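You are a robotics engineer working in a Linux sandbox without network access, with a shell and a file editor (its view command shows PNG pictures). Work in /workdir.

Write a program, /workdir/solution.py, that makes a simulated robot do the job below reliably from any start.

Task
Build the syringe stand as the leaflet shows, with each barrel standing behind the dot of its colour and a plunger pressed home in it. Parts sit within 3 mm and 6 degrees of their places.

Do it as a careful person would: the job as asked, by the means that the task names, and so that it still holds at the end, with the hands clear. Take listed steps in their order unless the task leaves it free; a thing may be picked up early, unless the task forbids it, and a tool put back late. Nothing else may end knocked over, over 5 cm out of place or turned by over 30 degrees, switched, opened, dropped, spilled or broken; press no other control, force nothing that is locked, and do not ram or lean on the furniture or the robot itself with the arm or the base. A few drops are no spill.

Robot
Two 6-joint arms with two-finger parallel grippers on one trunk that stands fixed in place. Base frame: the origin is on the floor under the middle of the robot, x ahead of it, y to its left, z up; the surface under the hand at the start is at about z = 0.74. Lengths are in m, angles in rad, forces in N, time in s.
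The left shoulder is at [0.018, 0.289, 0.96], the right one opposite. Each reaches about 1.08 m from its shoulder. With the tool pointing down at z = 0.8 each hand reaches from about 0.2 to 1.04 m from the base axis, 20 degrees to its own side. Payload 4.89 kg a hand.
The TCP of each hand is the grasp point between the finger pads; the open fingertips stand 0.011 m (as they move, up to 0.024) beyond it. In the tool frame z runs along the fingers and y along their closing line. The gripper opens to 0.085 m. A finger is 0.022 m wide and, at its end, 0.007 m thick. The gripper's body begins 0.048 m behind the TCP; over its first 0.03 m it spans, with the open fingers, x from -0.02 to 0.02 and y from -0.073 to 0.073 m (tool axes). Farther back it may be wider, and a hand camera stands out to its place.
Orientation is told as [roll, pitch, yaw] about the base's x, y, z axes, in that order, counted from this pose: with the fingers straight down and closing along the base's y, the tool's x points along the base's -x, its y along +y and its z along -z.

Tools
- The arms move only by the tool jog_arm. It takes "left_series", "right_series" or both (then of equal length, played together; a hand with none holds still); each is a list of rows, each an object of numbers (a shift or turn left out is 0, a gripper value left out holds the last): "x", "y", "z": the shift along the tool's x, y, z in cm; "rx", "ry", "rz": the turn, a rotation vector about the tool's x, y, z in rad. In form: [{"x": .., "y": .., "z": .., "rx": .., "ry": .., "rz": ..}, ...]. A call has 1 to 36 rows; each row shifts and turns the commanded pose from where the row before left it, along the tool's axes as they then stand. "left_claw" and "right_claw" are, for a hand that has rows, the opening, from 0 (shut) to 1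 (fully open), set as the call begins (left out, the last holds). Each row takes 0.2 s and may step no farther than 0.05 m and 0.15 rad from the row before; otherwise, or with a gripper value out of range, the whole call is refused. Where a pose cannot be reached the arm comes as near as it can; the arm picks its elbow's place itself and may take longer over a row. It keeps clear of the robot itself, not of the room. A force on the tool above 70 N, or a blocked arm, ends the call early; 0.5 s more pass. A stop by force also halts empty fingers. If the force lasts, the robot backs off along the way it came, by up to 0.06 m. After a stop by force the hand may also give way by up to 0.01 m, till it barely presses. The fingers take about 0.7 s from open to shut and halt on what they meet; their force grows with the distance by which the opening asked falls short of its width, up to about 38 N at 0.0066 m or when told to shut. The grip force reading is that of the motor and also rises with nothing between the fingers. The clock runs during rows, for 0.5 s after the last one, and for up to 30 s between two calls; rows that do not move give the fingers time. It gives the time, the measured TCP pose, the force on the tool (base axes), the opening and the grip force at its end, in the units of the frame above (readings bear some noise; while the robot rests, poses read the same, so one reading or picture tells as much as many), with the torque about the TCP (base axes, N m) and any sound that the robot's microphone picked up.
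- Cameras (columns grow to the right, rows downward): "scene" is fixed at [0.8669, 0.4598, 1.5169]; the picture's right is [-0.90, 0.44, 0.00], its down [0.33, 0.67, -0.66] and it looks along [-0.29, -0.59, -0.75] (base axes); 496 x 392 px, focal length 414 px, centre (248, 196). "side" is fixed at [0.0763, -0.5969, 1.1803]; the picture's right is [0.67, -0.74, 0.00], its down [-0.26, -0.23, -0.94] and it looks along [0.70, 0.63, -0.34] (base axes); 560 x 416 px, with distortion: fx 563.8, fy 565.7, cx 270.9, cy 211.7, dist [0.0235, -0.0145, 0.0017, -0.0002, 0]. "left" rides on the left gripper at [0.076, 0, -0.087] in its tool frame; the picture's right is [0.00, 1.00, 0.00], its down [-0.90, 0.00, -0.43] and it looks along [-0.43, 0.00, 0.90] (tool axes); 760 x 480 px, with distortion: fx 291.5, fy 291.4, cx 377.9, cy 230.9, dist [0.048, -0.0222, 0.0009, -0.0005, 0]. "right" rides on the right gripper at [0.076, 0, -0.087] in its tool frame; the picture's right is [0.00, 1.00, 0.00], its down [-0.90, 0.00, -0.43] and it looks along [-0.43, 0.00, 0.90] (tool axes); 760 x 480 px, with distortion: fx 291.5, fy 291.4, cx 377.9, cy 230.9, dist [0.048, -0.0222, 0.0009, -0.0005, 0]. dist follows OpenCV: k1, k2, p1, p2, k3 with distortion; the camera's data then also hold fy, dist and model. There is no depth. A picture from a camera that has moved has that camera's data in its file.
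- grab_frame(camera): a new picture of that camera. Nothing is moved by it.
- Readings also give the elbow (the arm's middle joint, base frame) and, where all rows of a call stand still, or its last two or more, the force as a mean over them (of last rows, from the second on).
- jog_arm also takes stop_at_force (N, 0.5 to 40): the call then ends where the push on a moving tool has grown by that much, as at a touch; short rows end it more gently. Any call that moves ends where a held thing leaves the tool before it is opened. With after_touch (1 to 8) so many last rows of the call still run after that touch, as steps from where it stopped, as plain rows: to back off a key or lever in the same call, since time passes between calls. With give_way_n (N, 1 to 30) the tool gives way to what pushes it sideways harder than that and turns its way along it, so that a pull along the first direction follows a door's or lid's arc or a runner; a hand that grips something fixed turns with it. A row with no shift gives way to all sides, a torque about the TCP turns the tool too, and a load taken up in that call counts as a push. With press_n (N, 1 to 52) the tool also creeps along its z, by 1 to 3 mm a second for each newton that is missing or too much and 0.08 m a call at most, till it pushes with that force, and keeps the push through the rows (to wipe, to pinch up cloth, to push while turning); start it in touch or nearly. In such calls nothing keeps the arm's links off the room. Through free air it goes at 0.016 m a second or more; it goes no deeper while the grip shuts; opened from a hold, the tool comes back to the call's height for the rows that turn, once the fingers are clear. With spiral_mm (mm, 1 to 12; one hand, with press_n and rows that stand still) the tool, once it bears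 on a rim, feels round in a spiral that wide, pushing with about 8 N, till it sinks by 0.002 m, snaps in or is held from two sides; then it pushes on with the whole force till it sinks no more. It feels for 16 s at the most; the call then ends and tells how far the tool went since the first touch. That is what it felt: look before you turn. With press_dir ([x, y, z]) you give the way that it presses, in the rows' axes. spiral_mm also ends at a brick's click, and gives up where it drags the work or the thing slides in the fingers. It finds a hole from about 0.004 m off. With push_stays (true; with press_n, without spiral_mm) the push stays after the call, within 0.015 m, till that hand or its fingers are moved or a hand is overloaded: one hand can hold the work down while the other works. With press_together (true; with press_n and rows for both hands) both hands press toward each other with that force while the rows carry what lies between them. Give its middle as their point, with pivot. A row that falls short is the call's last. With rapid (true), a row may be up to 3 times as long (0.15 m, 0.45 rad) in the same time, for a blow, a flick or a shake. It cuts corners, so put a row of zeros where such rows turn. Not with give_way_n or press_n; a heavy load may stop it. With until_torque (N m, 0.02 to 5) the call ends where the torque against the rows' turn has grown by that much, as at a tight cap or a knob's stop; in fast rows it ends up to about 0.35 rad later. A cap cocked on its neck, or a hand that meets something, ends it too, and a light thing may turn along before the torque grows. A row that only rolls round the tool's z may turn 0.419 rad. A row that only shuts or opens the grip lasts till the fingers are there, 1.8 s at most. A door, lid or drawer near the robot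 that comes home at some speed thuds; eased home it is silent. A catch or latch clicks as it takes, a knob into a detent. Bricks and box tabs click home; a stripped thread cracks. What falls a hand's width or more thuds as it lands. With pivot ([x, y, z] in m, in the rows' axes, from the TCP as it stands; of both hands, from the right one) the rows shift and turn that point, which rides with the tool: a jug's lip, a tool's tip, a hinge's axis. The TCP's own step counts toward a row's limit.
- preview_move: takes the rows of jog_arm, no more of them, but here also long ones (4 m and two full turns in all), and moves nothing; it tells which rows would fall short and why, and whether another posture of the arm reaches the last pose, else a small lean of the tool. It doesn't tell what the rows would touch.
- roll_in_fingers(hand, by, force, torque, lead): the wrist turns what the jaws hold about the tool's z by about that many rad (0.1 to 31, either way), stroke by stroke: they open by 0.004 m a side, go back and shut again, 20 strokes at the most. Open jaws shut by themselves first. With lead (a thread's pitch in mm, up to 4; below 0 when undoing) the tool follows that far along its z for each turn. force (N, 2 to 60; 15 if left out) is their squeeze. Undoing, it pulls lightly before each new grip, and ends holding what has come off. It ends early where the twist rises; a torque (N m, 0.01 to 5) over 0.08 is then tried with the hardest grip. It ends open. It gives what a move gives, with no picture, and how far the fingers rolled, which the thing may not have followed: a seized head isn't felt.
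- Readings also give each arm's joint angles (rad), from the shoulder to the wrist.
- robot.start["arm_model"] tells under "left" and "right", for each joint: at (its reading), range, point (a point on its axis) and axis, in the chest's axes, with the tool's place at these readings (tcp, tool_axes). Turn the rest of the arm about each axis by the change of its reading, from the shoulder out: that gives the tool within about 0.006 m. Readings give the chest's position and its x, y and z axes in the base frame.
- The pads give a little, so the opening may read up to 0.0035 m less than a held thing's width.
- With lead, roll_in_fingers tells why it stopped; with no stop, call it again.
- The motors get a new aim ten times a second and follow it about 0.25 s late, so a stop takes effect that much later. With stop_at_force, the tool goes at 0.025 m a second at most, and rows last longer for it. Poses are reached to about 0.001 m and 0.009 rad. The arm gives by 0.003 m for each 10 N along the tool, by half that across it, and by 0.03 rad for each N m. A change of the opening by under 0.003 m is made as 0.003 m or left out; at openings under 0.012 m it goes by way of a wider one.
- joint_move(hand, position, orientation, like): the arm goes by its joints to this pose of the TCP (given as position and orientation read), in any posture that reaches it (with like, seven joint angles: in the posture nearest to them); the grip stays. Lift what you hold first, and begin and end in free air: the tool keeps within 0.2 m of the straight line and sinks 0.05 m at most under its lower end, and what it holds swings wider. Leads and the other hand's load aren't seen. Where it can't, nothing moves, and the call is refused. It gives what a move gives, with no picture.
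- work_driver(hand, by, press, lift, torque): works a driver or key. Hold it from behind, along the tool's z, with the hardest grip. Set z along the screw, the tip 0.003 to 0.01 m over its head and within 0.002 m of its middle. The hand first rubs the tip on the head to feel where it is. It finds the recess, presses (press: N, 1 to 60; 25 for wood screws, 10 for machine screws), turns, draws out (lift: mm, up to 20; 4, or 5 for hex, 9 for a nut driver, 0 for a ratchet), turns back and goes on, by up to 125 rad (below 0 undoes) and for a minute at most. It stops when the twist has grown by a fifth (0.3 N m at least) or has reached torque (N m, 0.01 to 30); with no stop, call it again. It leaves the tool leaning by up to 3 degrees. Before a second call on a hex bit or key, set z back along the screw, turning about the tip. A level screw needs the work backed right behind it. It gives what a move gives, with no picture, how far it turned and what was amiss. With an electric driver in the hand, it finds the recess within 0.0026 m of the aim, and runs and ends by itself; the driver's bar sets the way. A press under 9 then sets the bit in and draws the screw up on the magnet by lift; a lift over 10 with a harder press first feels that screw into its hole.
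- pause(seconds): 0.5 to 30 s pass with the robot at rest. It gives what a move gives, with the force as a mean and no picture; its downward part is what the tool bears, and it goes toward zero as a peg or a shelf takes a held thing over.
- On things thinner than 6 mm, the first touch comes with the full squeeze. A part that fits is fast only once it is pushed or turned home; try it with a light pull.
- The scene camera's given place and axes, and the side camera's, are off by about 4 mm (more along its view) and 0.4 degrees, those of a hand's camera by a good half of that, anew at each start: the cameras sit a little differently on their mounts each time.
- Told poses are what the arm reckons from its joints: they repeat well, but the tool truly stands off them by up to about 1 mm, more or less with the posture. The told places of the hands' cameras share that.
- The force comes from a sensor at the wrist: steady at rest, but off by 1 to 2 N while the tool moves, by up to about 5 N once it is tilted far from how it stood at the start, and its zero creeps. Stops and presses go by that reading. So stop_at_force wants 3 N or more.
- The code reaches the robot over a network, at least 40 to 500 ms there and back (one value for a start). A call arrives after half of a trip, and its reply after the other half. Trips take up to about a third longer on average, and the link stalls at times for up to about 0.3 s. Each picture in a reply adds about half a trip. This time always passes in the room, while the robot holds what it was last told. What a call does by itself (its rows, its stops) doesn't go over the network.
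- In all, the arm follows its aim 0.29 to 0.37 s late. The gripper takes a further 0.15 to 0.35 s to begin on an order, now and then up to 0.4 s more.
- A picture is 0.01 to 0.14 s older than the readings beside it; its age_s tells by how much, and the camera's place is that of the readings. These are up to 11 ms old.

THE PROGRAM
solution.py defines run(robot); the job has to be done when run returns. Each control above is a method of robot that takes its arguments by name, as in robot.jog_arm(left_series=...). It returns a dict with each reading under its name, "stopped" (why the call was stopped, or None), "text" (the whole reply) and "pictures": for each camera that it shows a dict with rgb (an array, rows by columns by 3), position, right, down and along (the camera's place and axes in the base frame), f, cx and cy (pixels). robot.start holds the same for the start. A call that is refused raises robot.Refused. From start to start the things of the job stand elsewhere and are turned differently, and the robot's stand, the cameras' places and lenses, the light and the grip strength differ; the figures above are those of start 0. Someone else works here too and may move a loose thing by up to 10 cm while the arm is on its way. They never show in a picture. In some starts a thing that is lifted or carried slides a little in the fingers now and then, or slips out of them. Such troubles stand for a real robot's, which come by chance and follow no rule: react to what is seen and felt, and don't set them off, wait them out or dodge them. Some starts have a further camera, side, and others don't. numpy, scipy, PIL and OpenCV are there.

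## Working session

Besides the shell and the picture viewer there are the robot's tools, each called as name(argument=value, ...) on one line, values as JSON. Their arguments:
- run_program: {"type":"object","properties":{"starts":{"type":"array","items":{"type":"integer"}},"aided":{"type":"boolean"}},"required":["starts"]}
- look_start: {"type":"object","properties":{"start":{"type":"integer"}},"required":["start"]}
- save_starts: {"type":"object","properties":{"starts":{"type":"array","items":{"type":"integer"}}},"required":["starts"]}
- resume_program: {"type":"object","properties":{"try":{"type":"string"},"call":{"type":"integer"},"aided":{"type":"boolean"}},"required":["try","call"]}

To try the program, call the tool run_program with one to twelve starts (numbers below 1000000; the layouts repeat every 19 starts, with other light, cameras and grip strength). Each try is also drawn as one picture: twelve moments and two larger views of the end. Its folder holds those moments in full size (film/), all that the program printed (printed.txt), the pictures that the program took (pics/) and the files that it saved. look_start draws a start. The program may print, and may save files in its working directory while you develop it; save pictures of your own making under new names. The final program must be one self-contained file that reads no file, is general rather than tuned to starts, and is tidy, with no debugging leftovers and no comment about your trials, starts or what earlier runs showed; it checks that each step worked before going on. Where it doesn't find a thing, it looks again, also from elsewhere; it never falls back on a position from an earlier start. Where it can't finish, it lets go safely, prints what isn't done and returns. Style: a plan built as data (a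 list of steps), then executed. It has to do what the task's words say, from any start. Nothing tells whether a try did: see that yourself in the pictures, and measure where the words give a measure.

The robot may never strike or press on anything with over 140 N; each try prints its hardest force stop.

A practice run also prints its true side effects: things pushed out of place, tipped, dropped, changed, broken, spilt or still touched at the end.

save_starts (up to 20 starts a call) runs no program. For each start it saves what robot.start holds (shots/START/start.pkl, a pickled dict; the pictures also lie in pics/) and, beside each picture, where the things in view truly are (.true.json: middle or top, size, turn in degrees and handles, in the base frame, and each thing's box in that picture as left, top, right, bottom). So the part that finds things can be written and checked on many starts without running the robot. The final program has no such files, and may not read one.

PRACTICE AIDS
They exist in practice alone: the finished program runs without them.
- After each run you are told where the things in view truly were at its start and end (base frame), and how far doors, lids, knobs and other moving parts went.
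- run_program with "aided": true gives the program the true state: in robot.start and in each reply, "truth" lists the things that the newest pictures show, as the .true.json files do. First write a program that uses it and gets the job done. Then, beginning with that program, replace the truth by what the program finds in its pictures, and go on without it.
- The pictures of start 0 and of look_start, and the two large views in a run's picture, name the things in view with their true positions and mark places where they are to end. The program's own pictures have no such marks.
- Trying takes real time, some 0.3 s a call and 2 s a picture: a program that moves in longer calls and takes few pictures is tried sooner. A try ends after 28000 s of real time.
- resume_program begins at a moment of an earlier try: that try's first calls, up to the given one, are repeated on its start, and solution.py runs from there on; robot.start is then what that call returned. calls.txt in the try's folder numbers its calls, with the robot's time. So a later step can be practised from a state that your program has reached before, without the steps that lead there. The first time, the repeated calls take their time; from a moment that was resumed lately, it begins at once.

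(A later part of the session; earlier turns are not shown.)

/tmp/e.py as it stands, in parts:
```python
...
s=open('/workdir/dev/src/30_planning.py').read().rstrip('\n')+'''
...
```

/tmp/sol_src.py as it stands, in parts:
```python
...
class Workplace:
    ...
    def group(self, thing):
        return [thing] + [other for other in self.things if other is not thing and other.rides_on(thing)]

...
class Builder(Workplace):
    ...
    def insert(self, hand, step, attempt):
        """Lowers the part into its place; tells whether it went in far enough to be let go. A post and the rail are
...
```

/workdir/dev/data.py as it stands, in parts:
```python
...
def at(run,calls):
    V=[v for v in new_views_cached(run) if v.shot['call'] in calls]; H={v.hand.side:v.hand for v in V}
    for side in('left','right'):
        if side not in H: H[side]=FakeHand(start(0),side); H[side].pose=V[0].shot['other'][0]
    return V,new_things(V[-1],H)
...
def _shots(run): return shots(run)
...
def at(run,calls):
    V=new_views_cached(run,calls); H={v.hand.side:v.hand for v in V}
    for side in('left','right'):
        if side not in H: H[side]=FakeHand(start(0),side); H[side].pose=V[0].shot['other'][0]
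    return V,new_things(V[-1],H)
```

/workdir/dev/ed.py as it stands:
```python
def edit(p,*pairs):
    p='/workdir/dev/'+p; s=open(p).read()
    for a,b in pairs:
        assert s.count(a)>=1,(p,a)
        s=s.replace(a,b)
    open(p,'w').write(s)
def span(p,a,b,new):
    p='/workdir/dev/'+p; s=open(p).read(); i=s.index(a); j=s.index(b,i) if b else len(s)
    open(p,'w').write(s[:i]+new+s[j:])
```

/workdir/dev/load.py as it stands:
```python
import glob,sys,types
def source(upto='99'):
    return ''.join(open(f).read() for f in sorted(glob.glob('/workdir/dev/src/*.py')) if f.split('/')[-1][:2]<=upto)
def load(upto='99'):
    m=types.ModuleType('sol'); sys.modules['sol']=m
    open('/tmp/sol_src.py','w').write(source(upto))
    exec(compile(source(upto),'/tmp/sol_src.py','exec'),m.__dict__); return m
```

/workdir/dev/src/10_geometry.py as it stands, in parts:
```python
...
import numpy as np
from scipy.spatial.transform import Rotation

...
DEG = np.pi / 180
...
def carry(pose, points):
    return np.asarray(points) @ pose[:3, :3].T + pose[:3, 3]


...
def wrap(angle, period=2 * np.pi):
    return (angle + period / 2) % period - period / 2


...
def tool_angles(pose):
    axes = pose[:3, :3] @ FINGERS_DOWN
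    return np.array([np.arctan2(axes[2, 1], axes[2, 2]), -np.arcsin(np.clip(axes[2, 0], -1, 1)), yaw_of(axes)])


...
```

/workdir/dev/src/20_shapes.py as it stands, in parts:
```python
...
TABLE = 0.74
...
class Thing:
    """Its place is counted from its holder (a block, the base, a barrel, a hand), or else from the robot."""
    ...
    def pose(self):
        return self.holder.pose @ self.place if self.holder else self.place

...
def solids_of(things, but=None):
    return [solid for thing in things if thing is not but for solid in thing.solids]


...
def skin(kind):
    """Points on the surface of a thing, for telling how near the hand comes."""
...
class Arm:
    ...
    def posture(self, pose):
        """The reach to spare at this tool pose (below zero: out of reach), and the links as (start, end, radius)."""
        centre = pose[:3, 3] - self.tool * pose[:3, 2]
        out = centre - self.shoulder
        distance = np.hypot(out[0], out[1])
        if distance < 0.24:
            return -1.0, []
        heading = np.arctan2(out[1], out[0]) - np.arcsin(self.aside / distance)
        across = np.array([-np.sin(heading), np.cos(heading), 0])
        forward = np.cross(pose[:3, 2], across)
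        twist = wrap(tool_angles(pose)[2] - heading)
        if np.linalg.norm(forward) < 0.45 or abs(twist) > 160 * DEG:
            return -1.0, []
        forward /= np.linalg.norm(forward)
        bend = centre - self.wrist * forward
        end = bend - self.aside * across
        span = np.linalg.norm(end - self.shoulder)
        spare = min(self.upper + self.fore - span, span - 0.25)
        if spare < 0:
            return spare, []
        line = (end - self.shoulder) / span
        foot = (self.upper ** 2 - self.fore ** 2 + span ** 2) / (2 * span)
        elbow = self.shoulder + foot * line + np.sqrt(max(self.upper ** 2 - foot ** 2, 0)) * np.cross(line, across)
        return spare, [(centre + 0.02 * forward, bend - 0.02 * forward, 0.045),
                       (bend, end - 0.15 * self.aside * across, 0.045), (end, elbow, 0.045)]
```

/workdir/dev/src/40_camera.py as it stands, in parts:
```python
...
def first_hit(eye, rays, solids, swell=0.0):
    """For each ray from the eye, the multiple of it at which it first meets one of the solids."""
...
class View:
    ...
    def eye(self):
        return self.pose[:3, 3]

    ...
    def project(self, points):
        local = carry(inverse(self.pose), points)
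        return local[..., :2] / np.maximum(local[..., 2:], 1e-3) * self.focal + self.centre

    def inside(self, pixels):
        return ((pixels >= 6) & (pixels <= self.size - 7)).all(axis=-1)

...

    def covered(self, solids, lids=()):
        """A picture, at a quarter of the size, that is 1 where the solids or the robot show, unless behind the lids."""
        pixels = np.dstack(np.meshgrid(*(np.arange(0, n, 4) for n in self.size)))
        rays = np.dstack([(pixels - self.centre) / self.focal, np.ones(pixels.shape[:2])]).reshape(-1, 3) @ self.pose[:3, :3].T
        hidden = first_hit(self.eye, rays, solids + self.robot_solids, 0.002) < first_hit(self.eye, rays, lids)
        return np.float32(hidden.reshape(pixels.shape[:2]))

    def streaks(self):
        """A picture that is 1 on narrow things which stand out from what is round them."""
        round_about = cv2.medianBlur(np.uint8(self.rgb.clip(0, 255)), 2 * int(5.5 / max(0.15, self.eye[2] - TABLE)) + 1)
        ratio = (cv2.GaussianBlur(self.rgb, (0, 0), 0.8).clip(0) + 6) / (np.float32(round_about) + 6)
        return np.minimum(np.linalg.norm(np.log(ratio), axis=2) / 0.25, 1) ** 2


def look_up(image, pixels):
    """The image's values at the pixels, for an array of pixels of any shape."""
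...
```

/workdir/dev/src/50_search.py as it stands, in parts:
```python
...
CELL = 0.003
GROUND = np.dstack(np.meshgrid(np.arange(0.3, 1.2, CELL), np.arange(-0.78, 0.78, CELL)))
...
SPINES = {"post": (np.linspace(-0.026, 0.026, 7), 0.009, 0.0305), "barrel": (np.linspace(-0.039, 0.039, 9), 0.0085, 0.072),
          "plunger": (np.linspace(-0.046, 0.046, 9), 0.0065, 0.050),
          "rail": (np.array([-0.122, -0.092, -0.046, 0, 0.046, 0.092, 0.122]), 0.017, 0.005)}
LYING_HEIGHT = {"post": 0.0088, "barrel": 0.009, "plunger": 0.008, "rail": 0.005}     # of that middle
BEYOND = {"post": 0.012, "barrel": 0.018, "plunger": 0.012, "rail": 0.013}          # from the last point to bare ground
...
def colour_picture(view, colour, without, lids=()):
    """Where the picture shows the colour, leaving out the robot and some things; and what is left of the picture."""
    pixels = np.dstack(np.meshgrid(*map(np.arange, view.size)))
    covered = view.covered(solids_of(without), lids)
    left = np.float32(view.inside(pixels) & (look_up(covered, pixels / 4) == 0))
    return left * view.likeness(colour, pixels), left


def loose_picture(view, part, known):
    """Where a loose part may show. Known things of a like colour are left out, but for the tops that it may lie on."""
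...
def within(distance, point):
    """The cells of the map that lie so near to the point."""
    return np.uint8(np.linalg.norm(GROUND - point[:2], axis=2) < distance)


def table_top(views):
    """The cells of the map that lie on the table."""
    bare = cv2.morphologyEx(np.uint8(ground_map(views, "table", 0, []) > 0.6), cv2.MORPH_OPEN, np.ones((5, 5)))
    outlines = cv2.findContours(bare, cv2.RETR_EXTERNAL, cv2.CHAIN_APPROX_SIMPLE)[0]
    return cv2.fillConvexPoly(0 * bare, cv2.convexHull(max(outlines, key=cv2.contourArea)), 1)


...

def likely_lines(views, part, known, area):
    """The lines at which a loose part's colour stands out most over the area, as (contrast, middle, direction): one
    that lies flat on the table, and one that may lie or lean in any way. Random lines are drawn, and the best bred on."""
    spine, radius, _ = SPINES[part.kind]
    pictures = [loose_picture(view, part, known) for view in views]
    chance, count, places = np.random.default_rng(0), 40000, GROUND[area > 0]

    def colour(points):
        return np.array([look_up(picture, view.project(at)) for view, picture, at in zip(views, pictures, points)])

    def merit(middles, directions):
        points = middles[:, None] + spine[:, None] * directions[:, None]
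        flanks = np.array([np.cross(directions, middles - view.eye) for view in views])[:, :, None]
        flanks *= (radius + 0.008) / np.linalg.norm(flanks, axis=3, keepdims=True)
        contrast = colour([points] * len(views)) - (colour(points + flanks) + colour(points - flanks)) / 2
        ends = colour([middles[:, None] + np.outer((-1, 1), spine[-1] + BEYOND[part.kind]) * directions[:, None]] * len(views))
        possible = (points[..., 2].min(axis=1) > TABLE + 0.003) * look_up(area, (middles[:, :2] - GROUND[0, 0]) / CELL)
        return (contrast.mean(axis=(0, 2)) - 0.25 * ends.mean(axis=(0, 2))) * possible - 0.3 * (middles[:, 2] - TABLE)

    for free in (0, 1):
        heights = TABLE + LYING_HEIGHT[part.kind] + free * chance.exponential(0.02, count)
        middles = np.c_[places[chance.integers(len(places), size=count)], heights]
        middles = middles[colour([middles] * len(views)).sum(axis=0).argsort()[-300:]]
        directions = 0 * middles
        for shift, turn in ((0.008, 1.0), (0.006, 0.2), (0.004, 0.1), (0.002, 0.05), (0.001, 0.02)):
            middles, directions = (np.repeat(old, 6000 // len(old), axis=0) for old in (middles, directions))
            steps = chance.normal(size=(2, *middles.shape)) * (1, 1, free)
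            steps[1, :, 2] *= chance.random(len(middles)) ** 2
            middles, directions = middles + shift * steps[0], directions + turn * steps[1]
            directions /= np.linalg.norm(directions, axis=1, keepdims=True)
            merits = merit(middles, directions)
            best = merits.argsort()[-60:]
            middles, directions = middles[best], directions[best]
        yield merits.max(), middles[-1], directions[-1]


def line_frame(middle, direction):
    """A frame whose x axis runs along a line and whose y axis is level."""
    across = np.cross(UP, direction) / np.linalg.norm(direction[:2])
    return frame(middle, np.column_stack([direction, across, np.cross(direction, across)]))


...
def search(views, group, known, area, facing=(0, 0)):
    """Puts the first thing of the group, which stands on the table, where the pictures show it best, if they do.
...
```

```bash
cd /workdir && sed -n 290,318p dev/src/80_job.py; cat dev/data.py dev/t_seek.py; grep -n "DROP\|sought\|!!!!\|take_stock\|lines" runs/023_start7/log.txt | tail -50 | cut -c1-200
```

```text
            return
        room = self.room(*(thing for thing in self.all("barrel", "plunger") if apart(thing.pose, part.pose) < 0.04))
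        options = []
        for hand, (cost, grip, width) in itertools.product(self.hands, turning_grips()):
            tools = [part.pose @ level(0, 0, 0, -share * self.skew(part)) @ grip for share in (0, 0.5, 1)]
            stations = [(backed(tool, back), width + JAW_PLAY["barrel"]) for tool in tools for back in (0, APPROACH)]
            cost += heading_cost(hand.arm, tools[0], "rail") + risk(*room.margins(hand.arm, stations + [(tools[0], width)]))
            options.append((cost + self.whim(step), hand, grip, width))
        cost, hand, grip, width = min(options, key=lambda option: option[0])
        if np.isinf(cost):
            raise Setback(f"no grip on the {part.name} has room")
        self.take_hold(hand, part, grip, width)
        turned = part.pose @ level(0, 0, 0, -self.skew(part))
        hand.feel(turned @ inverse(part.pose) @ hand.aim, force=8)
        hand.jaws(width + JAW_PLAY["barrel"])
        part.put(turned, self.base)
        hand.move(backed(hand.aim, APPROACH), last=-hand.aim[:3, 2], step=0.01)
        self.inspect(step)
        if abs(self.skew(part)) > SQUARE:
            raise Setback(f"the flange of the {part.name} is still askew")

    def press(self, step):
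        """Presses a plunger home with the shut fingertips."""
        top, room = carry(step.part.pose, LENGTH["plunger"] * UP), self.room(step.part, step.after[0].after[0].part)
        options = []
        for hand, tilt, heading in itertools.product(self.hands, (30, 40, 20), range(-60, 61, 15)):
            tool = aimed(top, tilt * DEG, heading * DEG, 0) @ frame(np.negative(PRESS_POINT))
            cost = (abs(tilt - 30) / 30 + heading_cost(hand.arm, tool, "plunger") + 2 * abs(top[1] - hand.arm.shoulder[1])
                    + risk(*room.margins(hand.arm, [(tool, 0.0), (raised(tool, 0.03), 0.0)])))
import sys,pickle,numpy as np,cv2; sys.path.insert(0,'/workdir/dev')
from load import load; from truth import truth,start; from shots import shots
import os
S=load(os.environ.get('UPTO','59')); globals().update({k:v for k,v in S.__dict__.items() if not k.startswith('__')})
class FakeHand:
    def __init__(s,st,side):
        s.side=side; s.pose=tool_pose(st[side+'_position'],st[side+'_orientation']); s.mount=inverse(s.pose)@camera_pose(st['pictures'][side]); s.mount_error=np.eye(4); s.arm_error=np.zeros(3); s.opening=.0853; s.load=None
def world(s):
    T=truth(s%19); th=[]
    g=lambda n:[t for t in T if t['name']==n]
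    b=g('syringe stand base')[0]; base=Thing('base',level(*b['centre'][:2],TABLE,b['yaw']*DEG))
    b=g('stand rail')[0]; rail=Thing('rail',level(*b['centre'][:2],TABLE+.012,b['yaw']*DEG)); th=[base,rail,Thing('rest',raised(rail.pose,-.012))]
    for p in g('stand post'):
        yaw=p['yaw']*DEG; blk=Thing('block',level(*p['centre'][:2],TABLE,yaw)@frame((0,.052,0))); th.append(blk)
        cols=iter(('blue','yellow') if p['centre'][1]>0 else ('red','green'))
        for k,x,y,z,t in BLOCK_SLOTS: th.append(Thing(k,level(x,y,z,t),blk,next(cols) if k=='barrel' else ''))
    for b in g('syringe leaflet'): th.append(Thing('leaflet',level(*b['centre'][:2],TABLE,b['yaw']*DEG)@frame((0,-.0965,0))))
    return th
def start_views(s):
    st=start(s); H=[FakeHand(st,side) for side in('left','right')]; V=[View(st['pictures'][h.side],h,gripper_solids(h.pose,.0853)) for h in H]
    for v in V: v.hand.table_tone=table_tone(v)
    return V
def run_views(run):
    s=int(run.split('start')[1]); st=start(s if s<39 else s%19); H={side:FakeHand(st,side) for side in('left','right')}; out=[]
    for sh in shots(run):
        h=H[sh['side']]; h.opening=sh['opening']; v=View(sh['pic'],h,sh.get('solids') or gripper_solids(sh['tool'],sh['opening'])); v.shot=sh; out.append(v)
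        if not hasattr(h,'table_tone'): h.table_tone=table_tone(v)
    return out,H
def shot_things(v):
    th=[Thing(k,p,None,c) for k,c,p,h in v.shot['things']]
    for t,(k,c,p,h) in zip(th,v.shot['things']):
        if h=='hand': v.hand.pose=v.shot['tool']; t.put(p,v.hand)
    for t,(k,c,p,h) in zip(th,v.shot['things']):
        if h is not None and h!='hand': t.put(p,th[h])
    return th
def draw(v,group,scene,z=2,crop=True):
    im=cv2.resize(v.rgb.clip(0,255).astype(np.uint8),None,fx=z,fy=z,interpolation=cv2.INTER_CUBIC)
    off=np.arange(-2,2.1,.5); p,sl,ch,co=edge_samples(v,group,scene,off); f,c=nearest_edges(ch,co,off); px=v.project(p)
    for (x,y),ff,cc in zip(px,f,c):
        cv2.circle(im,(int(((x+.5)*z-.5)*16),int(((y+.5)*z-.5)*16)),12,(0,255,0) if abs(ff)<1 and cc>CLEAR_EDGE/2 else (255,255,0) if cc<=CLEAR_EDGE/2 else (255,0,0),-1,cv2.LINE_AA,4)
    if crop and len(px):
        a=(px.min(0)-12).clip(0).astype(int)*z; b=(px.max(0)+12).astype(int)*z; im=im[a[1]:b[1],a[0]:b[0]]
    return im
def sheet(ims,name='a',W=1600):
    rows=[[]]
    for im in ims:
        if sum(i.shape[1] for i in rows[-1])+im.shape[1]>W and rows[-1]: rows.append([])
        rows[-1].append(im[:,:W])
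    out=[]
    for r in rows:
        h=max(i.shape[0] for i in r); x=np.hstack([np.pad(i,((0,h-i.shape[0]),(0,0),(0,0))) for i in r]); out.append(np.pad(x,((0,0),(0,W-x.shape[1]),(0,0))))
    cv2.imwrite(f'/workdir/view/{name}.png',np.vstack(out)[...,::-1])
def LEVEL(mm,deg,z=.001): return np.array([mm/1e3,mm/1e3,z,0,0,deg*DEG])
def calibrated(run):
    V,H=run_views(run)
    for side in H:
        vs=[v for v in V if v.shot['tag']=='calib' and v.hand.side==side]; th=shot_things(vs[0]); b=th[0]; p0=b.pose
        q=fit(vs,[b],th,b.pose,LEVEL(3,1,.0007),calibrate=True); H[side].report=(q,np.round((b.pose-p0)[:3,3]*1e3,1),round((yaw_of(b.pose)-yaw_of(p0))/DEG,2))
    return V,H
def twist(P): return np.r_[P[:3,3]*1e3,Rotation.from_matrix(P[:3,:3]).as_rotvec()/DEG]

# ---- new format (runs >= 015)
def new_views(run):
    s=int(run.split('start')[1]); st=start(s%19); out=[]
    for sh in shots(run):
        h=FakeHand(st,sh['side']); h.opening=sh['opening']; h.pose=sh['tool']; h.mount_error=sh['mount_error']; h.table_tone=sh['table_tone']
        v=View(sh['pic'],h,[Solid(p,hf,r) for p,hf,r in sh['solids']]); v.shot=sh; out.append(v)
    return out
def new_things(v,hands):
    th=[Thing(k,p,None,c) for k,c,p,h in v.shot['things']]
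    for t,(k,c,p,h) in zip(th,v.shot['things']):
        if isinstance(h,str): t.put(p,hands[h])
    for t,(k,c,p,h) in zip(th,v.shot['things']):
        if isinstance(h,int): t.put(p,th[h])
    return th
def at(run,calls):
    V=[v for v in new_views_cached(run) if v.shot['call'] in calls]; H={v.hand.side:v.hand for v in V}
    for side in('left','right'):
        if side not in H: H[side]=FakeHand(start(0),side); H[side].pose=V[0].shot['other'][0]
    return V,new_things(V[-1],H)
import functools
@functools.lru_cache(2)
def _shots(run): return shots(run)
def new_views_cached(run,calls=None):
    class Lazy(list): pass
    s=int(run.split('start')[1]); st=start(s%19); out=[]
    for sh in _shots(run):
        if calls is not None and sh['call'] not in calls: continue
        h=FakeHand(st,sh['side']); h.opening=sh['opening']; h.pose=sh['tool']; h.mount=inverse(h.pose)@shifted(camera_pose(sh['pic']),sh.get('arm_error',np.zeros(3))); h.mount_error=sh['mount_error']; h.table_tone=sh['table_tone']; h.middle=0; h.arm_error=sh.get('arm_error',np.zeros(3))
        v=View(sh['pic'],h,[Solid(p,hf,r) for p,hf,r in sh['solids']]); v.shot=sh; out.append(v)
    return out
def at(run,calls):
    V=new_views_cached(run,calls); H={v.hand.side:v.hand for v in V}
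    for side in('left','right'):
        if side not in H: H[side]=FakeHand(start(0),side); H[side].pose=V[0].shot['other'][0]
    return V,new_things(V[-1],H)
# t_seek.py run calls kind x y : overview pictures beside their loose_picture, cropped round a spot
import os; os.environ['UPTO']='99'
from data import *
run,calls,kind,x,y=sys.argv[1:]; a,b=map(int,calls.split('-')); V,th=at(run,list(range(a,b+1))); P=np.array([float(x),float(y),.748])
part=Thing(kind.split()[-1],np.eye(4),colour=kind.split()[0] if ' ' in kind else ''); ims=[]
for v in V:
    lp=loose_picture(v,part,th); px=v.project(P).astype(int); im=np.vstack([v.rgb.clip(0,255),np.dstack([lp*255]*3)]).astype(np.uint8)
    o=np.clip(px-(90,70),0,v.size-(180,140)); ims.append(cv2.resize(np.vstack([im[k+o[1]:k+o[1]+140,o[0]:o[0]+180] for k in (0,480)]),None,fx=2,fy=2))
    print(v.shot['call'],px)
for c,m,d in likely_lines(V,part,th,within(.05,P)): print('near',round(c,2),np.round(m,3),np.round(d,2))
sheet(ims,W=1440)
500:1663.1 645   take_stock
509:1694.4 661     lines 0.12 [ 0.781 -0.268  0.748] [-0.28 -0.96  0.  ] 0.31 [ 0.671 -0.438  0.836] [-0.76  0.59  0.27]
510:1708.6 666     lines -0.00 [ 0.669 -0.421  0.748] [-0.16 -0.99  0.  ] 0.39 [ 0.696 -0.454  0.912] [-0.97  0.11  0.2 ]
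513:1708.6 666     lines 0.12 [ 0.781 -0.268  0.748] [0.28 0.96 0.  ] 0.30 [ 1.159 -0.343  0.76 ] [ 0.61  0.7  -0.37]
514:1722.3 670     lines 0.51 [ 1.179 -0.379  0.748] [-0.12 -0.99  0.  ] 0.52 [ 1.173 -0.383  0.753] [-0.15 -0.99  0.03]
517:1722.3 670     lines 0.12 [ 0.781 -0.268  0.748] [0.27 0.96 0.  ] 0.30 [ 0.749 -0.576  0.768] [ 1.   -0.08  0.01]
518:1735.0 674     lines 0.08 [ 0.724 -0.597  0.748] [-0.26 -0.96  0.  ] 0.46 [ 0.74  -0.565  0.882] [ 0.25 -0.88 -0.4 ]
521:1735.0 674     lines 0.12 [ 0.781 -0.268  0.748] [0.28 0.96 0.  ] 0.31 [ 0.662 -0.396  0.858] [ 0.87 -0.45 -0.19]
522:1746.8 678     lines -0.00 [ 0.641 -0.428  0.748] [-0.62 -0.78  0.  ] 0.42 [ 0.654 -0.421  0.916] [ 0.38 -0.76 -0.52]
525:1746.8 678   sought plunger err 339.8 -345.9  -0.0 lean 89.8/89 [ 1.177 -0.388  0.748] [0.27 0.26 0.43 0.38 0.41 0.47]
528:1746.8 678 !!!! drag no grip on the plunger has room fits [0.38 0.41 0.47]
530:1757.1 680   take_stock
539:1788.3 696     lines 0.13 [ 0.756 -0.275  0.748] [ 0.91 -0.42  0.  ] 0.31 [ 0.689 -0.448  0.832] [-0.9   0.4   0.19]
540:1802.6 701     lines -0.00 [ 0.714 -0.44   0.748] [1.   0.09 0.  ] 0.40 [ 0.678 -0.45   0.924] [ 0.86 -0.37 -0.34]
543:1802.6 701     lines 0.13 [ 0.756 -0.275  0.748] [-0.91  0.42  0.  ] 0.31 [ 0.747 -0.573  0.769] [ 0.98 -0.18 -0.06]
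544:1815.6 705     lines 0.09 [ 0.744 -0.599  0.748] [-0.32 -0.95  0.  ] 0.47 [ 0.729 -0.56   0.891] [ 0.9  -0.21 -0.37]
547:1815.6 705     lines 0.13 [ 0.756 -0.276  0.748] [ 0.91 -0.42  0.  ] 0.31 [ 0.706 -0.485  0.813] [-0.93  0.34  0.16]
548:1827.9 709     lines -0.00 [ 0.73  -0.491  0.748] [-0.08  1.    0.  ] 0.30 [ 0.696 -0.484  0.966] [ 0.91 -0.28 -0.31]
551:1827.9 709     lines 0.13 [ 0.756 -0.275  0.748] [-0.91  0.42  0.  ] 0.31 [ 0.657 -0.382  0.865] [-0.84  0.49  0.23]
552:1841.5 713     lines -0.00 [ 0.639 -0.378  0.748] [-0.98 -0.21  0.  ] 0.43 [ 0.647 -0.405  0.919] [ 0.41 -0.76 -0.5 ]
555:1841.5 713   sought plunger LOST [ 0.709 -0.489  0.961] [0.21 0.23 0.42 0.33 0.39 0.51]
564:1880.0 729     lines 0.12 [ 0.841 -0.047  0.748] [-0.49  0.87  0.  ] 0.25 [ 1.159 -0.389  0.762] [ 0.32 -0.92 -0.24]
565:1896.8 734     lines 0.55 [ 1.178 -0.425  0.748] [-0.11 -0.99  0.  ] 0.56 [ 1.158 -0.43   0.766] [ 0.41 -0.79 -0.45]
568:1896.8 734     lines 0.12 [ 0.84  -0.047  0.748] [-0.49  0.87  0.  ] 0.23 [ 1.159 -0.341  0.762] [ 0.16  0.98 -0.15]
569:1911.0 738     lines 0.49 [ 1.178 -0.376  0.748] [-0.04  1.    0.  ] 0.51 [ 1.139 -0.305  0.782] [-0.19 -0.95  0.25]
572:1911.0 738     lines 0.12 [ 0.84  -0.047  0.748] [ 0.49 -0.87  0.  ] 0.22 [1.163 0.358 0.76 ] [-0.07 -1.    0.06]
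573:1931.3 743     lines 0.46 [1.181 0.391 0.748] [ 0.11 -0.99  0.  ] 0.47 [1.186 0.39  0.744] [-0.1  1.  -0. ]
576:1931.3 743     lines 0.12 [ 0.84  -0.047  0.748] [ 0.49 -0.87  0.  ] 0.22 [ 0.757 -0.252  0.774] [-0.55  0.63  0.55]
577:1950.4 748     lines 0.11 [ 0.784 -0.229  0.748] [0.15 0.99 0.  ] 0.36 [ 0.796 -0.257  0.905] [ 0.48 -0.85 -0.2 ]
580:1950.4 748   sought plunger err 339.9 -379.4  -0.0 lean 90.2/89 [ 1.177 -0.421  0.748] [0.26 0.26 0.15 0.35 0.34 0.35]
583:1950.4 748 !!!! drag no grip on the plunger has room fits [0.35 0.34 0.35]
585:1961.2 750   take_stock
594:1992.4 766     lines 0.13 [ 0.756 -0.276  0.748] [ 0.9  -0.45  0.  ] 0.31 [ 0.687 -0.456  0.828] [-0.86  0.47  0.2 ]
595:2006.6 771     lines -0.00 [ 0.721 -0.436  0.748] [ 0.97 -0.24  0.  ] 0.39 [ 0.711 -0.48   0.901] [ 0.47 -0.71 -0.53]
598:2006.6 771     lines 0.13 [ 0.756 -0.276  0.748] [-0.89  0.45  0.  ] 0.31 [ 0.749 -0.574  0.769] [ 0.99 -0.12 -0.03]
599:2019.1 775     lines 0.08 [ 0.726 -0.598  0.748] [-0.32 -0.95  0.  ] 0.45 [ 0.729 -0.56   0.888] [-0.96  0.14  0.25]
602:2019.1 775     lines 0.13 [ 0.756 -0.276  0.748] [-0.89  0.45  0.  ] 0.30 [ 0.705 -0.49   0.811] [-0.42 -0.81 -0.42]
603:2031.7 779     lines -0.00 [ 0.722 -0.523  0.748] [ 1.   -0.04  0.  ] 0.39 [ 0.714 -0.5    0.908] [ 0.54 -0.63 -0.55]
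606:2031.7 779     lines 0.13 [ 0.756 -0.276  0.748] [ 0.9  -0.44  0.  ] 0.31 [ 0.671 -0.384  0.864] [-1.    0.06 -0.04]
607:2043.8 783     lines -0.00 [ 0.696 -0.407  0.748] [-0.67 -0.74  0.  ] 0.42 [ 0.662 -0.409  0.918] [ 0.44 -0.76 -0.49]
610:2043.8 783   sought plunger LOST [ 0.713 -0.556  0.894] [0.25 0.25 0.54 0.34 0.37 0.45]
619:2082.1 799     lines 0.11 [ 0.84  -0.046  0.748] [ 0.5  -0.87  0.  ] 0.25 [ 1.16  -0.392  0.762] [ 0.36 -0.9  -0.25]
620:2098.9 804     lines 0.55 [ 1.178 -0.427  0.748] [-0.12 -0.99  0.  ] 0.56 [ 1.157 -0.433  0.766] [ 0.42 -0.78 -0.46]
623:2098.9 804     lines 0.11 [ 0.84  -0.046  0.748] [ 0.49 -0.87  0.  ] 0.23 [ 1.159 -0.339  0.762] [ 0.12  0.99 -0.11]
624:2112.5 808     lines 0.50 [ 1.177 -0.375  0.748] [ 0.06 -1.    0.  ] 0.58 [ 1.142 -0.302  0.777] [ 0.71  0.24 -0.66]
627:2112.5 808     lines 0.11 [ 0.84  -0.046  0.748] [-0.5   0.86  0.  ] 0.22 [ 0.758 -0.254  0.773] [ 0.57 -0.59 -0.58]
628:2125.4 812     lines 0.10 [ 0.762 -0.231  0.748] [-0.38  0.93  0.  ] 0.37 [ 0.758 -0.264  0.785] [ 0.5  -0.26 -0.83]
631:2125.4 812     lines 0.11 [ 0.84  -0.046  0.748] [-0.5   0.87  0.  ] 0.22 [ 1.159 -0.298  0.761] [-0.54  0.76  0.37]
632:2138.6 816     lines 0.50 [ 1.178 -0.262  0.748] [-0.1  1.   0. ] 0.67 [ 1.147 -0.26   0.775] [ 0.72  0.35 -0.61]
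635:2138.6 816   sought plunger err 339.9 -346.8  -0.0 lean 89.9/89 [ 1.177 -0.389  0.748] [0.21 0.24 0.98 0.37 0.33 0.98]
```

```bash
cd /workdir && cat dev/t_loose.py dev/ed.py; for r in runs/02[23]_*; do echo $r; grep -n "take_stock\|sought" $r/log.txt | grep -B1 sought | grep -v "^--" | cut -c1-110 | head -12; done 2>/dev/null | head -120
```

```text
# t_loose.py run:calls:name  -> flat/free fits of a loose part on recorded close views; draws the best
import os; os.environ['UPTO']='99'
from data import *
ims=[]
for a in sys.argv[1:]:
    run,calls,name=a.split(':'); V,th=at(run,[int(c) for c in calls.split(',')])
    part=[t for t in th if name in t.name and t.holder is None][-1]; known=[t for t in th if t is not part]
    T=[u for v in V for u in v.shot['truth'] if name.split()[-1] in u['name'] and 'rest' not in u['name']]
    spot=max(likely_lines(V,part,known,np.ones(GROUND.shape[:2],np.uint8)),key=lambda l:l[0])[1]
    u=min(T,key=lambda u:np.linalg.norm(u['centre']-spot)); print(a,'truth',u['centre'],u['yaw'],u['tilt']); res=[]
    for c,m,d in likely_lines(V,part,known,within(.04,spot)):
        for merit,place in [fit_loose(V,part,th,m,d)]:
            part.place=place; res.append((merit,place)); print('  c %.2f merit %.2f shows %.2f'%(c,merit,shows(V,part,th)),np.round((part.middle-u['centre'])*1e3,1),'lean %.0f'%(lean_of(part.pose)/DEG),np.round(part.pose[:3,2],2))
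    part.place=max(res,key=lambda r:r[0])[1]; ims+=[draw(v,[part],th,2) for v in V]
sheet(ims)
def edit(p,*pairs):
    p='/workdir/dev/'+p; s=open(p).read()
    for a,b in pairs:
        assert s.count(a)>=1,(p,a)
        s=s.replace(a,b)
    open(p,'w').write(s)
def span(p,a,b,new):
    p='/workdir/dev/'+p; s=open(p).read(); i=s.index(a); j=s.index(b,i) if b else len(s)
    open(p,'w').write(s[:i]+new+s[j:])
runs/022_start15
109: 453.0 157   take_stock
118: 483.8 169   sought red barrel err   0.7   1.5   0.5 rel   0.9   0.7   0.3 dyaw -0.8 lean 89.6/89 [0.806 0
200: 731.2 262   take_stock
225: 813.1 294   sought red barrel err   7.6  -2.9  -1.0 rel   7.2  -3.8  -0.9 dyaw -2.0 lean 8.2/0 [0.694 0.1
242: 911.4 317   take_stock
267: 996.7 350   sought red barrel LOST [0.682 0.108 0.854] [0.49 0.48 0.34 0.42 0.4  0.17]
292:1091.5 382   sought red barrel LOST [0.655 0.117 0.749] [0.44 0.51 0.64 0.32 0.4  0.3 ]
296:1102.5 384   take_stock
321:1188.3 416   sought red barrel LOST [0.699 0.108 0.805] [0.37 0.46 0.53 0.36 0.38 0.68]
346:1282.6 448   sought red barrel LOST [0.661 0.117 0.749] [0.37 0.35 0.62 0.38 0.38 0.62]
350:1293.3 450   take_stock
375:1378.7 482   sought red barrel LOST [0.657 0.115 0.749] [0.53 0.48 0.41 0.33 0.36 0.47]
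runs/022_start16
43: 211.4  74   take_stock
50: 236.4  87   sought post err   0.6  -0.7  -0.3 rel   0.9  -0.2  -1.1 lean 0.2/0 [0.63  0.17  0.797] [0.98 0
82: 335.2 129   take_stock
103: 394.8 153   sought rail LOST [ 0.604 -0.048  0.752] [0.17 0.18 0.72 0.1  0.14 0.75]
124: 467.8 177   sought rail err   3.0  -1.0  -5.0 rel   3.4  -0.2  -5.8 dyaw -0.6 lean 1.2/3 [ 0.606 -0.048  
319:1082.6 420   take_stock
330:1119.0 437   sought plunger err   0.5  -1.1   0.2 lean 89.7/89 [0.862 0.426 0.748] [0.72 0.69 0.89 0.73 0.
338:1153.6 449   take_stock
349:1189.9 466   sought plunger err   0.4  -1.3   0.5 lean 89.7/89 [0.862 0.426 0.748] [0.75 0.81 0.72 0.83 0.
357:1223.7 478   take_stock
368:1259.0 495   sought plunger err   0.3  -1.2   0.3 lean 89.7/89 [0.862 0.426 0.748] [0.7  0.7  0.72 0.87 0.
376:1293.7 507   take_stock
runs/022_start17
66: 305.6 108   take_stock
73: 333.9 121   sought rail err  -0.3  -0.5  -0.6 rel   0.4  -0.8  -0.1 dyaw -0.4 lean 0.0/0 [ 0.735 -0.127  0
86: 378.6 136   take_stock
95: 405.7 148   sought blue barrel err  -0.9   0.9  -0.4 rel  -0.7  -0.3   0.1 dyaw 1.5 lean 110.5/110 [0.765 
107: 472.6 171   sought blue barrel err  -1.1   1.0   0.0 dyaw 0.3 lean 89.3/89 [0.727 0.362 0.749] [0.93 0.93
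247: 933.3 341   take_stock
260: 983.6 362   sought plunger err   9.6   1.0  -4.5 rel  10.4   0.3  -4.0 lean 96.3/86 [ 0.681 -0.215  0.779
272:1057.2 385   sought plunger err  -1.0   0.6   0.8 lean 89.8/89 [ 0.678 -0.54   0.749] [0.77 0.78 0.72 0.82
298:1156.6 414   take_stock
314:1234.8 436   sought plunger err   0.0   0.6  -0.1 lean 89.8/89 [ 0.561 -0.556  0.748] [0.74 0.76 0.72 0.77
321:1272.7 448   take_stock
342:1349.5 473   sought plunger err 613.9 -31.6  -0.1 lean 90.0/89 [ 1.175 -0.589  0.748] [0.11 0.13 0.51 0.14
runs/022_start18
46: 214.0  77   take_stock
55: 241.8  90   sought post err  -1.9   1.0  -0.6 rel  -0.5   0.5  -0.5 lean 90.3/90 [0.687 0.145 0.748] [0.58
63: 279.9 102   take_stock
72: 307.1 115   sought post err  -1.5   0.5   0.0 rel  -0.2   0.1   0.2 lean 89.9/90 [0.687 0.145 0.749] [0.6 
80: 344.3 127   take_stock
89: 372.1 140   sought post err  -1.5   0.9   0.2 rel  -0.4   0.3   0.3 lean 89.8/90 [0.687 0.145 0.749] [0.64
102: 440.6 163   sought post err  -1.8   1.2  -0.4 lean 89.8/90 [0.808 0.475 0.749] [0.9  0.9  0.96 0.84 0.84 
138: 561.1 208   take_stock
145: 585.0 220   sought rail err   0.6   1.0  -2.9 rel   1.8  -0.3  -2.9 dyaw 0.7 lean 0.8/3 [ 0.734 -0.054  0
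164: 643.3 240   take_stock
173: 668.0 252   sought blue barrel err  -1.0   1.0   0.1 rel   0.5   0.9  -0.5 dyaw -0.1 lean 89.1/89 [ 0.631
181: 707.9 264   take_stock
runs/022_start7
60: 245.5 100   take_stock
81: 310.0 126   sought rail LOST [0.583 0.046 0.755] [0.13 0.14 0.65 0.13 0.16 0.65]
102: 385.5 151   sought rail LOST [0.583 0.046 0.756] [0.18 0.17 0.88 0.18 0.18 0.88]
106: 393.3 153   take_stock
127: 450.5 177   sought rail LOST [0.583 0.046 0.756] [0.23 0.25 0.62 0.11 0.09 0.65]
148: 530.6 202   sought rail LOST [0.583 0.046 0.757] [0.19 0.18 0.88 0.19 0.18 0.88]
152: 538.2 204   take_stock
173: 600.2 229   sought rail LOST [0.583 0.046 0.756] [0.18 0.18 0.74 0.18 0.18 0.74]
194: 681.5 254   sought rail LOST [0.582 0.046 0.757] [0.18 0.18 0.88 0.18 0.18 0.88]
198: 689.2 256   take_stock
219: 749.8 281   sought rail LOST [0.583 0.046 0.756] [0.17 0.17 0.88 0.17 0.17 0.88]
240: 829.2 306   sought rail LOST [0.583 0.046 0.756] [0.18 0.18 0.88 0.17 0.18 0.88]
runs/022_start9
47: 229.3  82   take_stock
54: 254.6  95   sought post err  -0.2  -1.1  -0.9 rel  -0.2   0.2  -1.1 lean 0.2/0 [0.884 0.015 0.796] [0.   0
66: 300.4 111   take_stock
87: 359.2 136   sought rail LOST [ 0.807 -0.099  0.75 ] [0.11 0.1  0.42 0.11 0.12 0.47]
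108: 428.1 160   sought rail LOST [ 0.808 -0.098  0.749] [0.12 0.12 0.45 0.15 0.14 0.47]
112: 438.9 162   take_stock
133: 495.8 186   sought rail LOST [ 0.806 -0.098  0.751] [0.15 0.16 0.46 0.1  0.1  0.5 ]
154: 564.5 210   sought rail LOST [ 0.806 -0.098  0.75 ] [0.11 0.12 0.45 0.09 0.1  0.44]
158: 575.3 212   take_stock
179: 634.1 236   sought rail LOST [ 0.809 -0.098  0.749] [0.12 0.13 0.43 0.14 0.14 0.45]
200: 703.0 260   sought rail LOST [ 0.807 -0.098  0.749] [0.14 0.15 0.46 0.1  0.1  0.52]
204: 713.8 262   take_stock
runs/023_start1
46: 212.3  77   take_stock
55: 239.1  90   sought post err   0.1  -0.5  -0.5 rel   1.0   1.0  -0.2 lean 90.1/90 [0.887 0.147 0.748] [0.94
67: 302.9 113   sought post err  -0.4  -0.3  -0.2 lean 89.8/90 [0.859 0.534 0.749] [0.91 0.91 0.96 0.91 0.91 0
runs/023_start15
67: 310.6 107   take_stock
82: 368.9 128   sought rail err   0.8   0.1  -0.7 rel   0.3  -1.0  -0.9 dyaw -0.3 lean 0.4/0 [0.692 0.043 0.83
278:1013.8 361   take_stock
291:1068.1 382   sought plunger err   1.0   1.6  -1.2 rel   0.2   0.6  -1.3 lean 113.0/113 [ 0.739 -0.189  0.7
303:1140.7 405   sought plunger err   1.5   0.5  -0.6 lean 89.2/89 [ 0.78  -0.301  0.747] [0.62 0.63 0.72 0.57
runs/023_start17
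66: 292.1 106   take_stock
73: 320.8 119   sought rail err  -0.7  -0.2   0.0 rel   0.4  -0.5   0.0 dyaw -0.2 lean 0.0/0 [ 0.734 -0.127  0
86: 365.1 134   take_stock
95: 391.8 146   sought blue barrel err  -0.8   0.5   0.6 rel  -0.2  -0.4   0.9 dyaw 0.3 lean 109.9/110 [0.767 
107: 466.6 169   sought blue barrel err  -0.8   0.7  -0.0 dyaw -0.3 lean 89.2/89 [0.77  0.422 0.749] [0.32 0.3
235: 886.4 323   take_stock
248: 936.6 344   sought plunger err  -0.0   1.4  -1.4 rel   0.9   1.0  -1.4 lean 89.5/89 [ 0.65  -0.14   0.747
260:1011.5 367   sought plunger err   0.2   0.7  -1.2 lean 88.7/89 [ 0.614 -0.538  0.747] [0.8  0.81 0.97 0.93
runs/023_start18
46: 215.1  77   take_stock
55: 240.2  89   sought post err  -1.2   0.6  -0.1 rel   0.5   0.0  -0.1 lean 90.1/90 [ 0.641 -0.021  0.749] [0
90: 369.8 135   take_stock
97: 393.6 147   sought rail err  -0.8   0.3  -0.5 rel  -0.4  -1.1   0.0 dyaw -0.1 lean 0.0/0 [ 0.736 -0.054  0
116: 449.0 167   take_stock
125: 477.1 180   sought blue barrel err  -0.9   0.8  -0.2 rel   0.8   0.0   0.6 dyaw -0.3 lean 88.9/89 [0.624 
137: 555.7 206   sought blue barrel err  -0.7   1.3   0.2 dyaw -0.2 lean 89.2/89 [ 0.659 -0.54   0.749] [0.51 
143: 581.2 215   take_stock
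152: 609.4 228   sought blue barrel err  -0.2   1.2  -0.1 dyaw -0.4 lean 89.1/89 [ 0.709 -0.614  0.749] [0.43 
181: 703.5 263   take_stock
190: 732.2 276   sought yellow barrel err  -1.7   0.7   1.2 dyaw -0.1 lean 89.4/89 [0.819 0.264 0.75 ] [0.43 0
359:1219.8 476   take_stock
runs/023_start7
60: 250.2 100   take_stock
73: 292.7 117   sought rail err   1.6   1.1  -1.1 rel   0.4   0.1  -0.8 dyaw 0.5 lean 1.6/0 [0.582 0.046 0.756
145: 525.8 207   take_stock
154: 552.5 220   sought green barrel err   1.2   1.7  -0.0 rel   0.5   0.5   0.3 dyaw 0.2 lean 89.3/89 [ 0.711
166: 621.9 244   sought green barrel err   1.6   1.1  -0.3 dyaw -0.1 lean 89.0/89 [ 0.678 -0.419  0.749] [0.37
325:1073.7 434   take_stock
350:1160.2 468   sought plunger LOST [ 0.709 -0.5    0.962] [0.24 0.28 0.87 0.37 0.41 0.93]
375:1271.4 503   sought plunger err 340.0 -354.5  -0.1 lean 90.2/89 [ 1.177 -0.396  0.748] [0.3  0.29 0.98 0.4
380:1282.9 505   take_stock
```

```bash
cd /workdir && python - <<'EOF'
import sys; sys.path.insert(0,'dev')
from ed import *
edit('src/20_shapes.py',
("""        twist = wrap(tool_angles(pose)[2] - heading)
        if np.linalg.norm(forward) < 0.45 or abs(twist) > 160 * DEG:
""","""        yaw = tool_angles(pose)[2]
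        if np.linalg.norm(forward) < 0.45 or max(abs(yaw - heading), abs(yaw)) > 160 * DEG:
"""))
edit('src/10_geometry.py',("from scipy.spatial.transform import Rotation","from scipy.spatial import KDTree\nfrom scipy.spatial.transform import Rotation"))
span('src/40_camera.py','    def covered(self','    def streaks',
'''    def depths(self, solids, swell=0.0):
        """A picture, at a quarter of the size, of how far along the view the solids lie."""
        pixels = np.dstack(np.meshgrid(*(np.arange(0, n, 4) for n in self.size)))
        rays = np.dstack([(pixels - self.centre) / self.focal, np.ones(pixels.shape[:2])]).reshape(-1, 3) @ self.pose[:3, :3].T
        return np.float32(np.minimum(first_hit(self.eye, rays, solids, swell), 2).reshape(pixels.shape[:2]))

''')
edit('src/50_search.py',
("""    covered = view.covered(solids_of(without), lids)
""","""    covered = np.float32(view.depths(solids_of(without) + view.robot_solids, 0.002) < view.depths(lids))
"""))
span('src/50_search.py','def likely_lines','def line_frame',
'''def likely_lines(views, part, known, area):
    """The lines at which a loose part's colour stands out most over the area, as (contrast, middle, direction): one
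    that lies flat on the table, and one that rests on a known thing. Random lines are drawn, and the best bred on."""
    spine, radius, _ = SPINES[part.kind]
    pictures = [loose_picture(view, part, known) for view in views]
    depths = [view.depths(solids_of(known) + view.robot_solids) for view in views]
    props = KDTree(np.vstack([carry(thing.pose, skin(thing.kind)) for thing in known if thing.kind != "leaflet"]))
    chance, count, places = np.random.default_rng(0), 40000, GROUND[area > 0]

    def colour(points):
        return np.array([look_up(picture, view.project(at)) for view, picture, at in zip(views, pictures, points)])

    def sightings(points):
        """How many of the pictures could show each point, with some added so that a single one counts for less."""
        return 0.2 * len(views) + 0.8 * sum(
            view.inside(pixels := view.project(points)) * (look_up(depth, pixels / 4) > (points - view.eye) @ view.pose[:3, 2] - radius)
            for view, depth in zip(views, depths))

    def possible(points, free):
        """Which rows of points have their middle over the area, lie above the table and, if free, have a prop."""
        propped = props.query(points[:, ::2], distance_upper_bound=0.06)[0].min(axis=1) < radius + 0.015 if free else 1
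        return (points[..., 2].min(axis=1) > TABLE + 0.003) * look_up(area, (points.mean(axis=1)[:, :2] - GROUND[0, 0]) / CELL) * propped

    def merit(middles, directions, free):
        points = middles[:, None] + spine[:, None] * directions[:, None]
        flanks = np.array([np.cross(directions, middles - view.eye) for view in views])[:, :, None]
        flanks *= (radius + 0.008) / np.linalg.norm(flanks, axis=3, keepdims=True)
        contrast = colour([points] * len(views)) - (colour(points + flanks) + colour(points - flanks)) / 2
        ends = colour([middles[:, None] + np.outer((-1, 1), spine[-1] + BEYOND[part.kind]) * directions[:, None]] * len(views))
        contrast = contrast.mean(axis=2).sum(axis=0) / sightings(points).mean(axis=1) - 0.25 * ends.mean(axis=(0, 2))
        return contrast * possible(points, free) - 0.3 * (middles[:, 2] - TABLE)

    for free in (0, 1):
        heights = TABLE + LYING_HEIGHT[part.kind] + free * chance.exponential(0.02, count)
        middles = np.c_[places[chance.integers(len(places), size=count)], heights]
        near = props.query(middles, distance_upper_bound=0.15)[0] < spine[-1] + radius + 0.015 if free else 1
        middles = middles[(near * colour([middles] * len(views)).sum(axis=0) / sightings(middles)).argsort()[-300:]]
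        directions = 0 * middles
        for shift, turn in ((0.008, 1.0), (0.006, 0.2), (0.004, 0.1), (0.002, 0.05), (0.001, 0.02)):
            middles, directions = (np.repeat(old, 6000 // len(old), axis=0) for old in (middles, directions))
            steps = chance.normal(size=(2, *middles.shape)) * (1, 1, free)
            steps[1, :, 2] *= chance.random(len(middles)) ** 2
            middles, directions = middles + shift * steps[0], directions + turn * steps[1]
            directions /= np.linalg.norm(directions, axis=1, keepdims=True)
            merits = merit(middles, directions, free)
            best = merits.argsort()[-60:]
            middles, directions = middles[best], directions[best]
        yield merits.max(), middles[-1], directions[-1]


''')
EOF
grep -n "covered" dev/src/* dev/*.py | head
cat > dev/t_over.py <<'EOF'
# t_over.py run... : for each take_stock with a lost part, the lines found in the overview pictures vs the truth
import os,time,re; os.environ['UPTO']='99'
from data import *
import data
for run in sys.argv[1:]:
    sh=data._shots(run); area=None; log=open(f'/workdir/runs/{run}/log.txt').read().split('\n'); done=set()
    first=[s['call'] for s in sh[:4]]; area=table_top(at(run,first)[0]); area=cv2.erode(area,np.ones((13,13)))
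    area*=np.maximum(within(1.06,np.array([.018,.289])),within(1.06,np.array([.018,-.289])))
    for i,l in enumerate(log):
        if 'take_stock' not in l: continue
        c0=int(l[6:].split()[0]); nxt=[m for m in log[i:] if 'sought' in m or '==' in m]
        if not nxt or 'sought' not in nxt[0]: continue
        name=re.search(r'sought (.*?) (err|LOST)',nxt[0]).group(1)
        calls=[s['call'] for s in sh if s['call']>c0 and 'overview' in s['tag']][:4]; V,th=at(run,calls)
        T=[u for s in sh if c0<s['call']<c0+60 for u in s['truth'] if name.split()[-1] in u['name'] and 'rest' not in u['name'] and min([np.linalg.norm(t.middle-u['centre']) for t in th if t.kind==name.split()[-1]]+[9])>.012]
        if not T: print(run,c0,name,'no truth'); continue
        u=T[0]; key=(name,*np.round(u['centre'],2))
        if key in done: continue
        done.add(key); part=Thing(name.split()[-1],np.eye(4),colour=name.split()[0] if ' ' in name else ''); t=time.time()
        R=list(likely_lines(V,part,th,area)); best=max(R,key=lambda r:r[0])
        print(run,c0,name,u['centre'],u['tilt'],'|',*['%.2f d%.0f'%(c,1e3*np.linalg.norm(m-u['centre'])) for c,m,d in R],'OK' if np.linalg.norm(best[1]-u['centre'])<.035 else 'WRONG '+str(np.round(best[1],3)),'%.1fs'%(time.time()-t),flush=True)
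EOF
cd dev && python t_over.py 023_start7 023_start9 023_start15 023_start17 023_start18 023_start1
```

```text
dev/src/50_search.py:27:    covered = np.float32(view.depths(solids_of(without) + view.robot_solids, 0.002) < view.depths(lids))
dev/src/50_search.py:28:    left = np.float32(view.inside(pixels) & (look_up(covered, pixels / 4) == 0))
023_start7 100 rail [0.58, 0.045, 0.757] 0 | 0.67 d16 0.73 d3 OK 2.3s
023_start7 207 green barrel [0.71, -0.108, 0.749] 89 | 0.74 d14 0.74 d8 OK 2.2s
023_start7 434 plunger [0.837, -0.042, 0.748] 89 | 0.48 d209 1.08 d202 WRONG [ 0.747 -0.221  0.77 ] 2.5s
023_start9 76 post [0.884, 0.016, 0.797] 0 | 1.26 d70 2.02 d36 WRONG [0.905 0.005 0.77 ] 2.2s
023_start9 105 rail [0.796, -0.092, 0.755] 175 | 0.90 d120 0.98 d117 WRONG [ 0.913 -0.098  0.75 ] 2.3s
023_start9 169 red barrel [0.784, -0.244, 0.749] 89 | 0.58 d16 0.55 d23 OK 2.3s
023_start9 425 plunger [0.745, -0.031, 0.75] 87 | 0.73 d4 0.76 d4 OK 2.5s
023_start15 107 rail [0.691, 0.043, 0.832] 0 | 1.73 d90 1.75 d88 WRONG [0.714 0.046 0.747] 2.3s
023_start15 361 plunger [0.738, -0.191, 0.768] 113 | 0.45 d48 0.89 d80 WRONG [ 0.66  -0.174  0.769] 2.4s
023_start17 106 rail [0.735, -0.127, 0.823] 0 | 1.32 d91 1.50 d75 WRONG [ 0.77  -0.144  0.759] 2.2s
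023_start17 134 blue barrel [0.768, 0.062, 0.769] 110 | 0.41 d27 0.63 d6 OK 2.2s
023_start17 323 plunger [0.65, -0.141, 0.748] 89 | 0.75 d7 0.94 d258 WRONG [ 0.749 -0.379  0.769] 2.5s
023_start18 77 post [0.642, -0.022, 0.749] 90 | 0.79 d1 0.81 d177 WRONG [ 0.777 -0.136  0.757] 2.2s
023_start18 135 rail [0.737, -0.054, 0.823] 0 | 0.83 d83 1.27 d67 WRONG [ 0.764 -0.049  0.761] 2.2s
023_start18 167 blue barrel [0.625, 0.122, 0.749] 89 | 0.80 d8 0.82 d11 OK 2.1s
023_start18 215 blue barrel [0.709, -0.615, 0.749] 89 | 0.74 d14 0.77 d638 WRONG [0.738 0.022 0.773] 2.2s
023_start18 263 yellow barrel [0.821, 0.263, 0.749] 89 | 1.00 d235 1.13 d235 WRONG [0.698 0.063 0.754] 2.1s
023_start18 476 plunger [0.629, -0.043, 0.748] 89 | 0.78 d7 0.99 d314 WRONG [ 0.732 -0.339  0.769] 2.4s
023_start1 77 post [0.887, 0.148, 0.749] 90 | 0.67 d96 0.84 d98 WRONG [0.83  0.071 0.769] 2.1s
```

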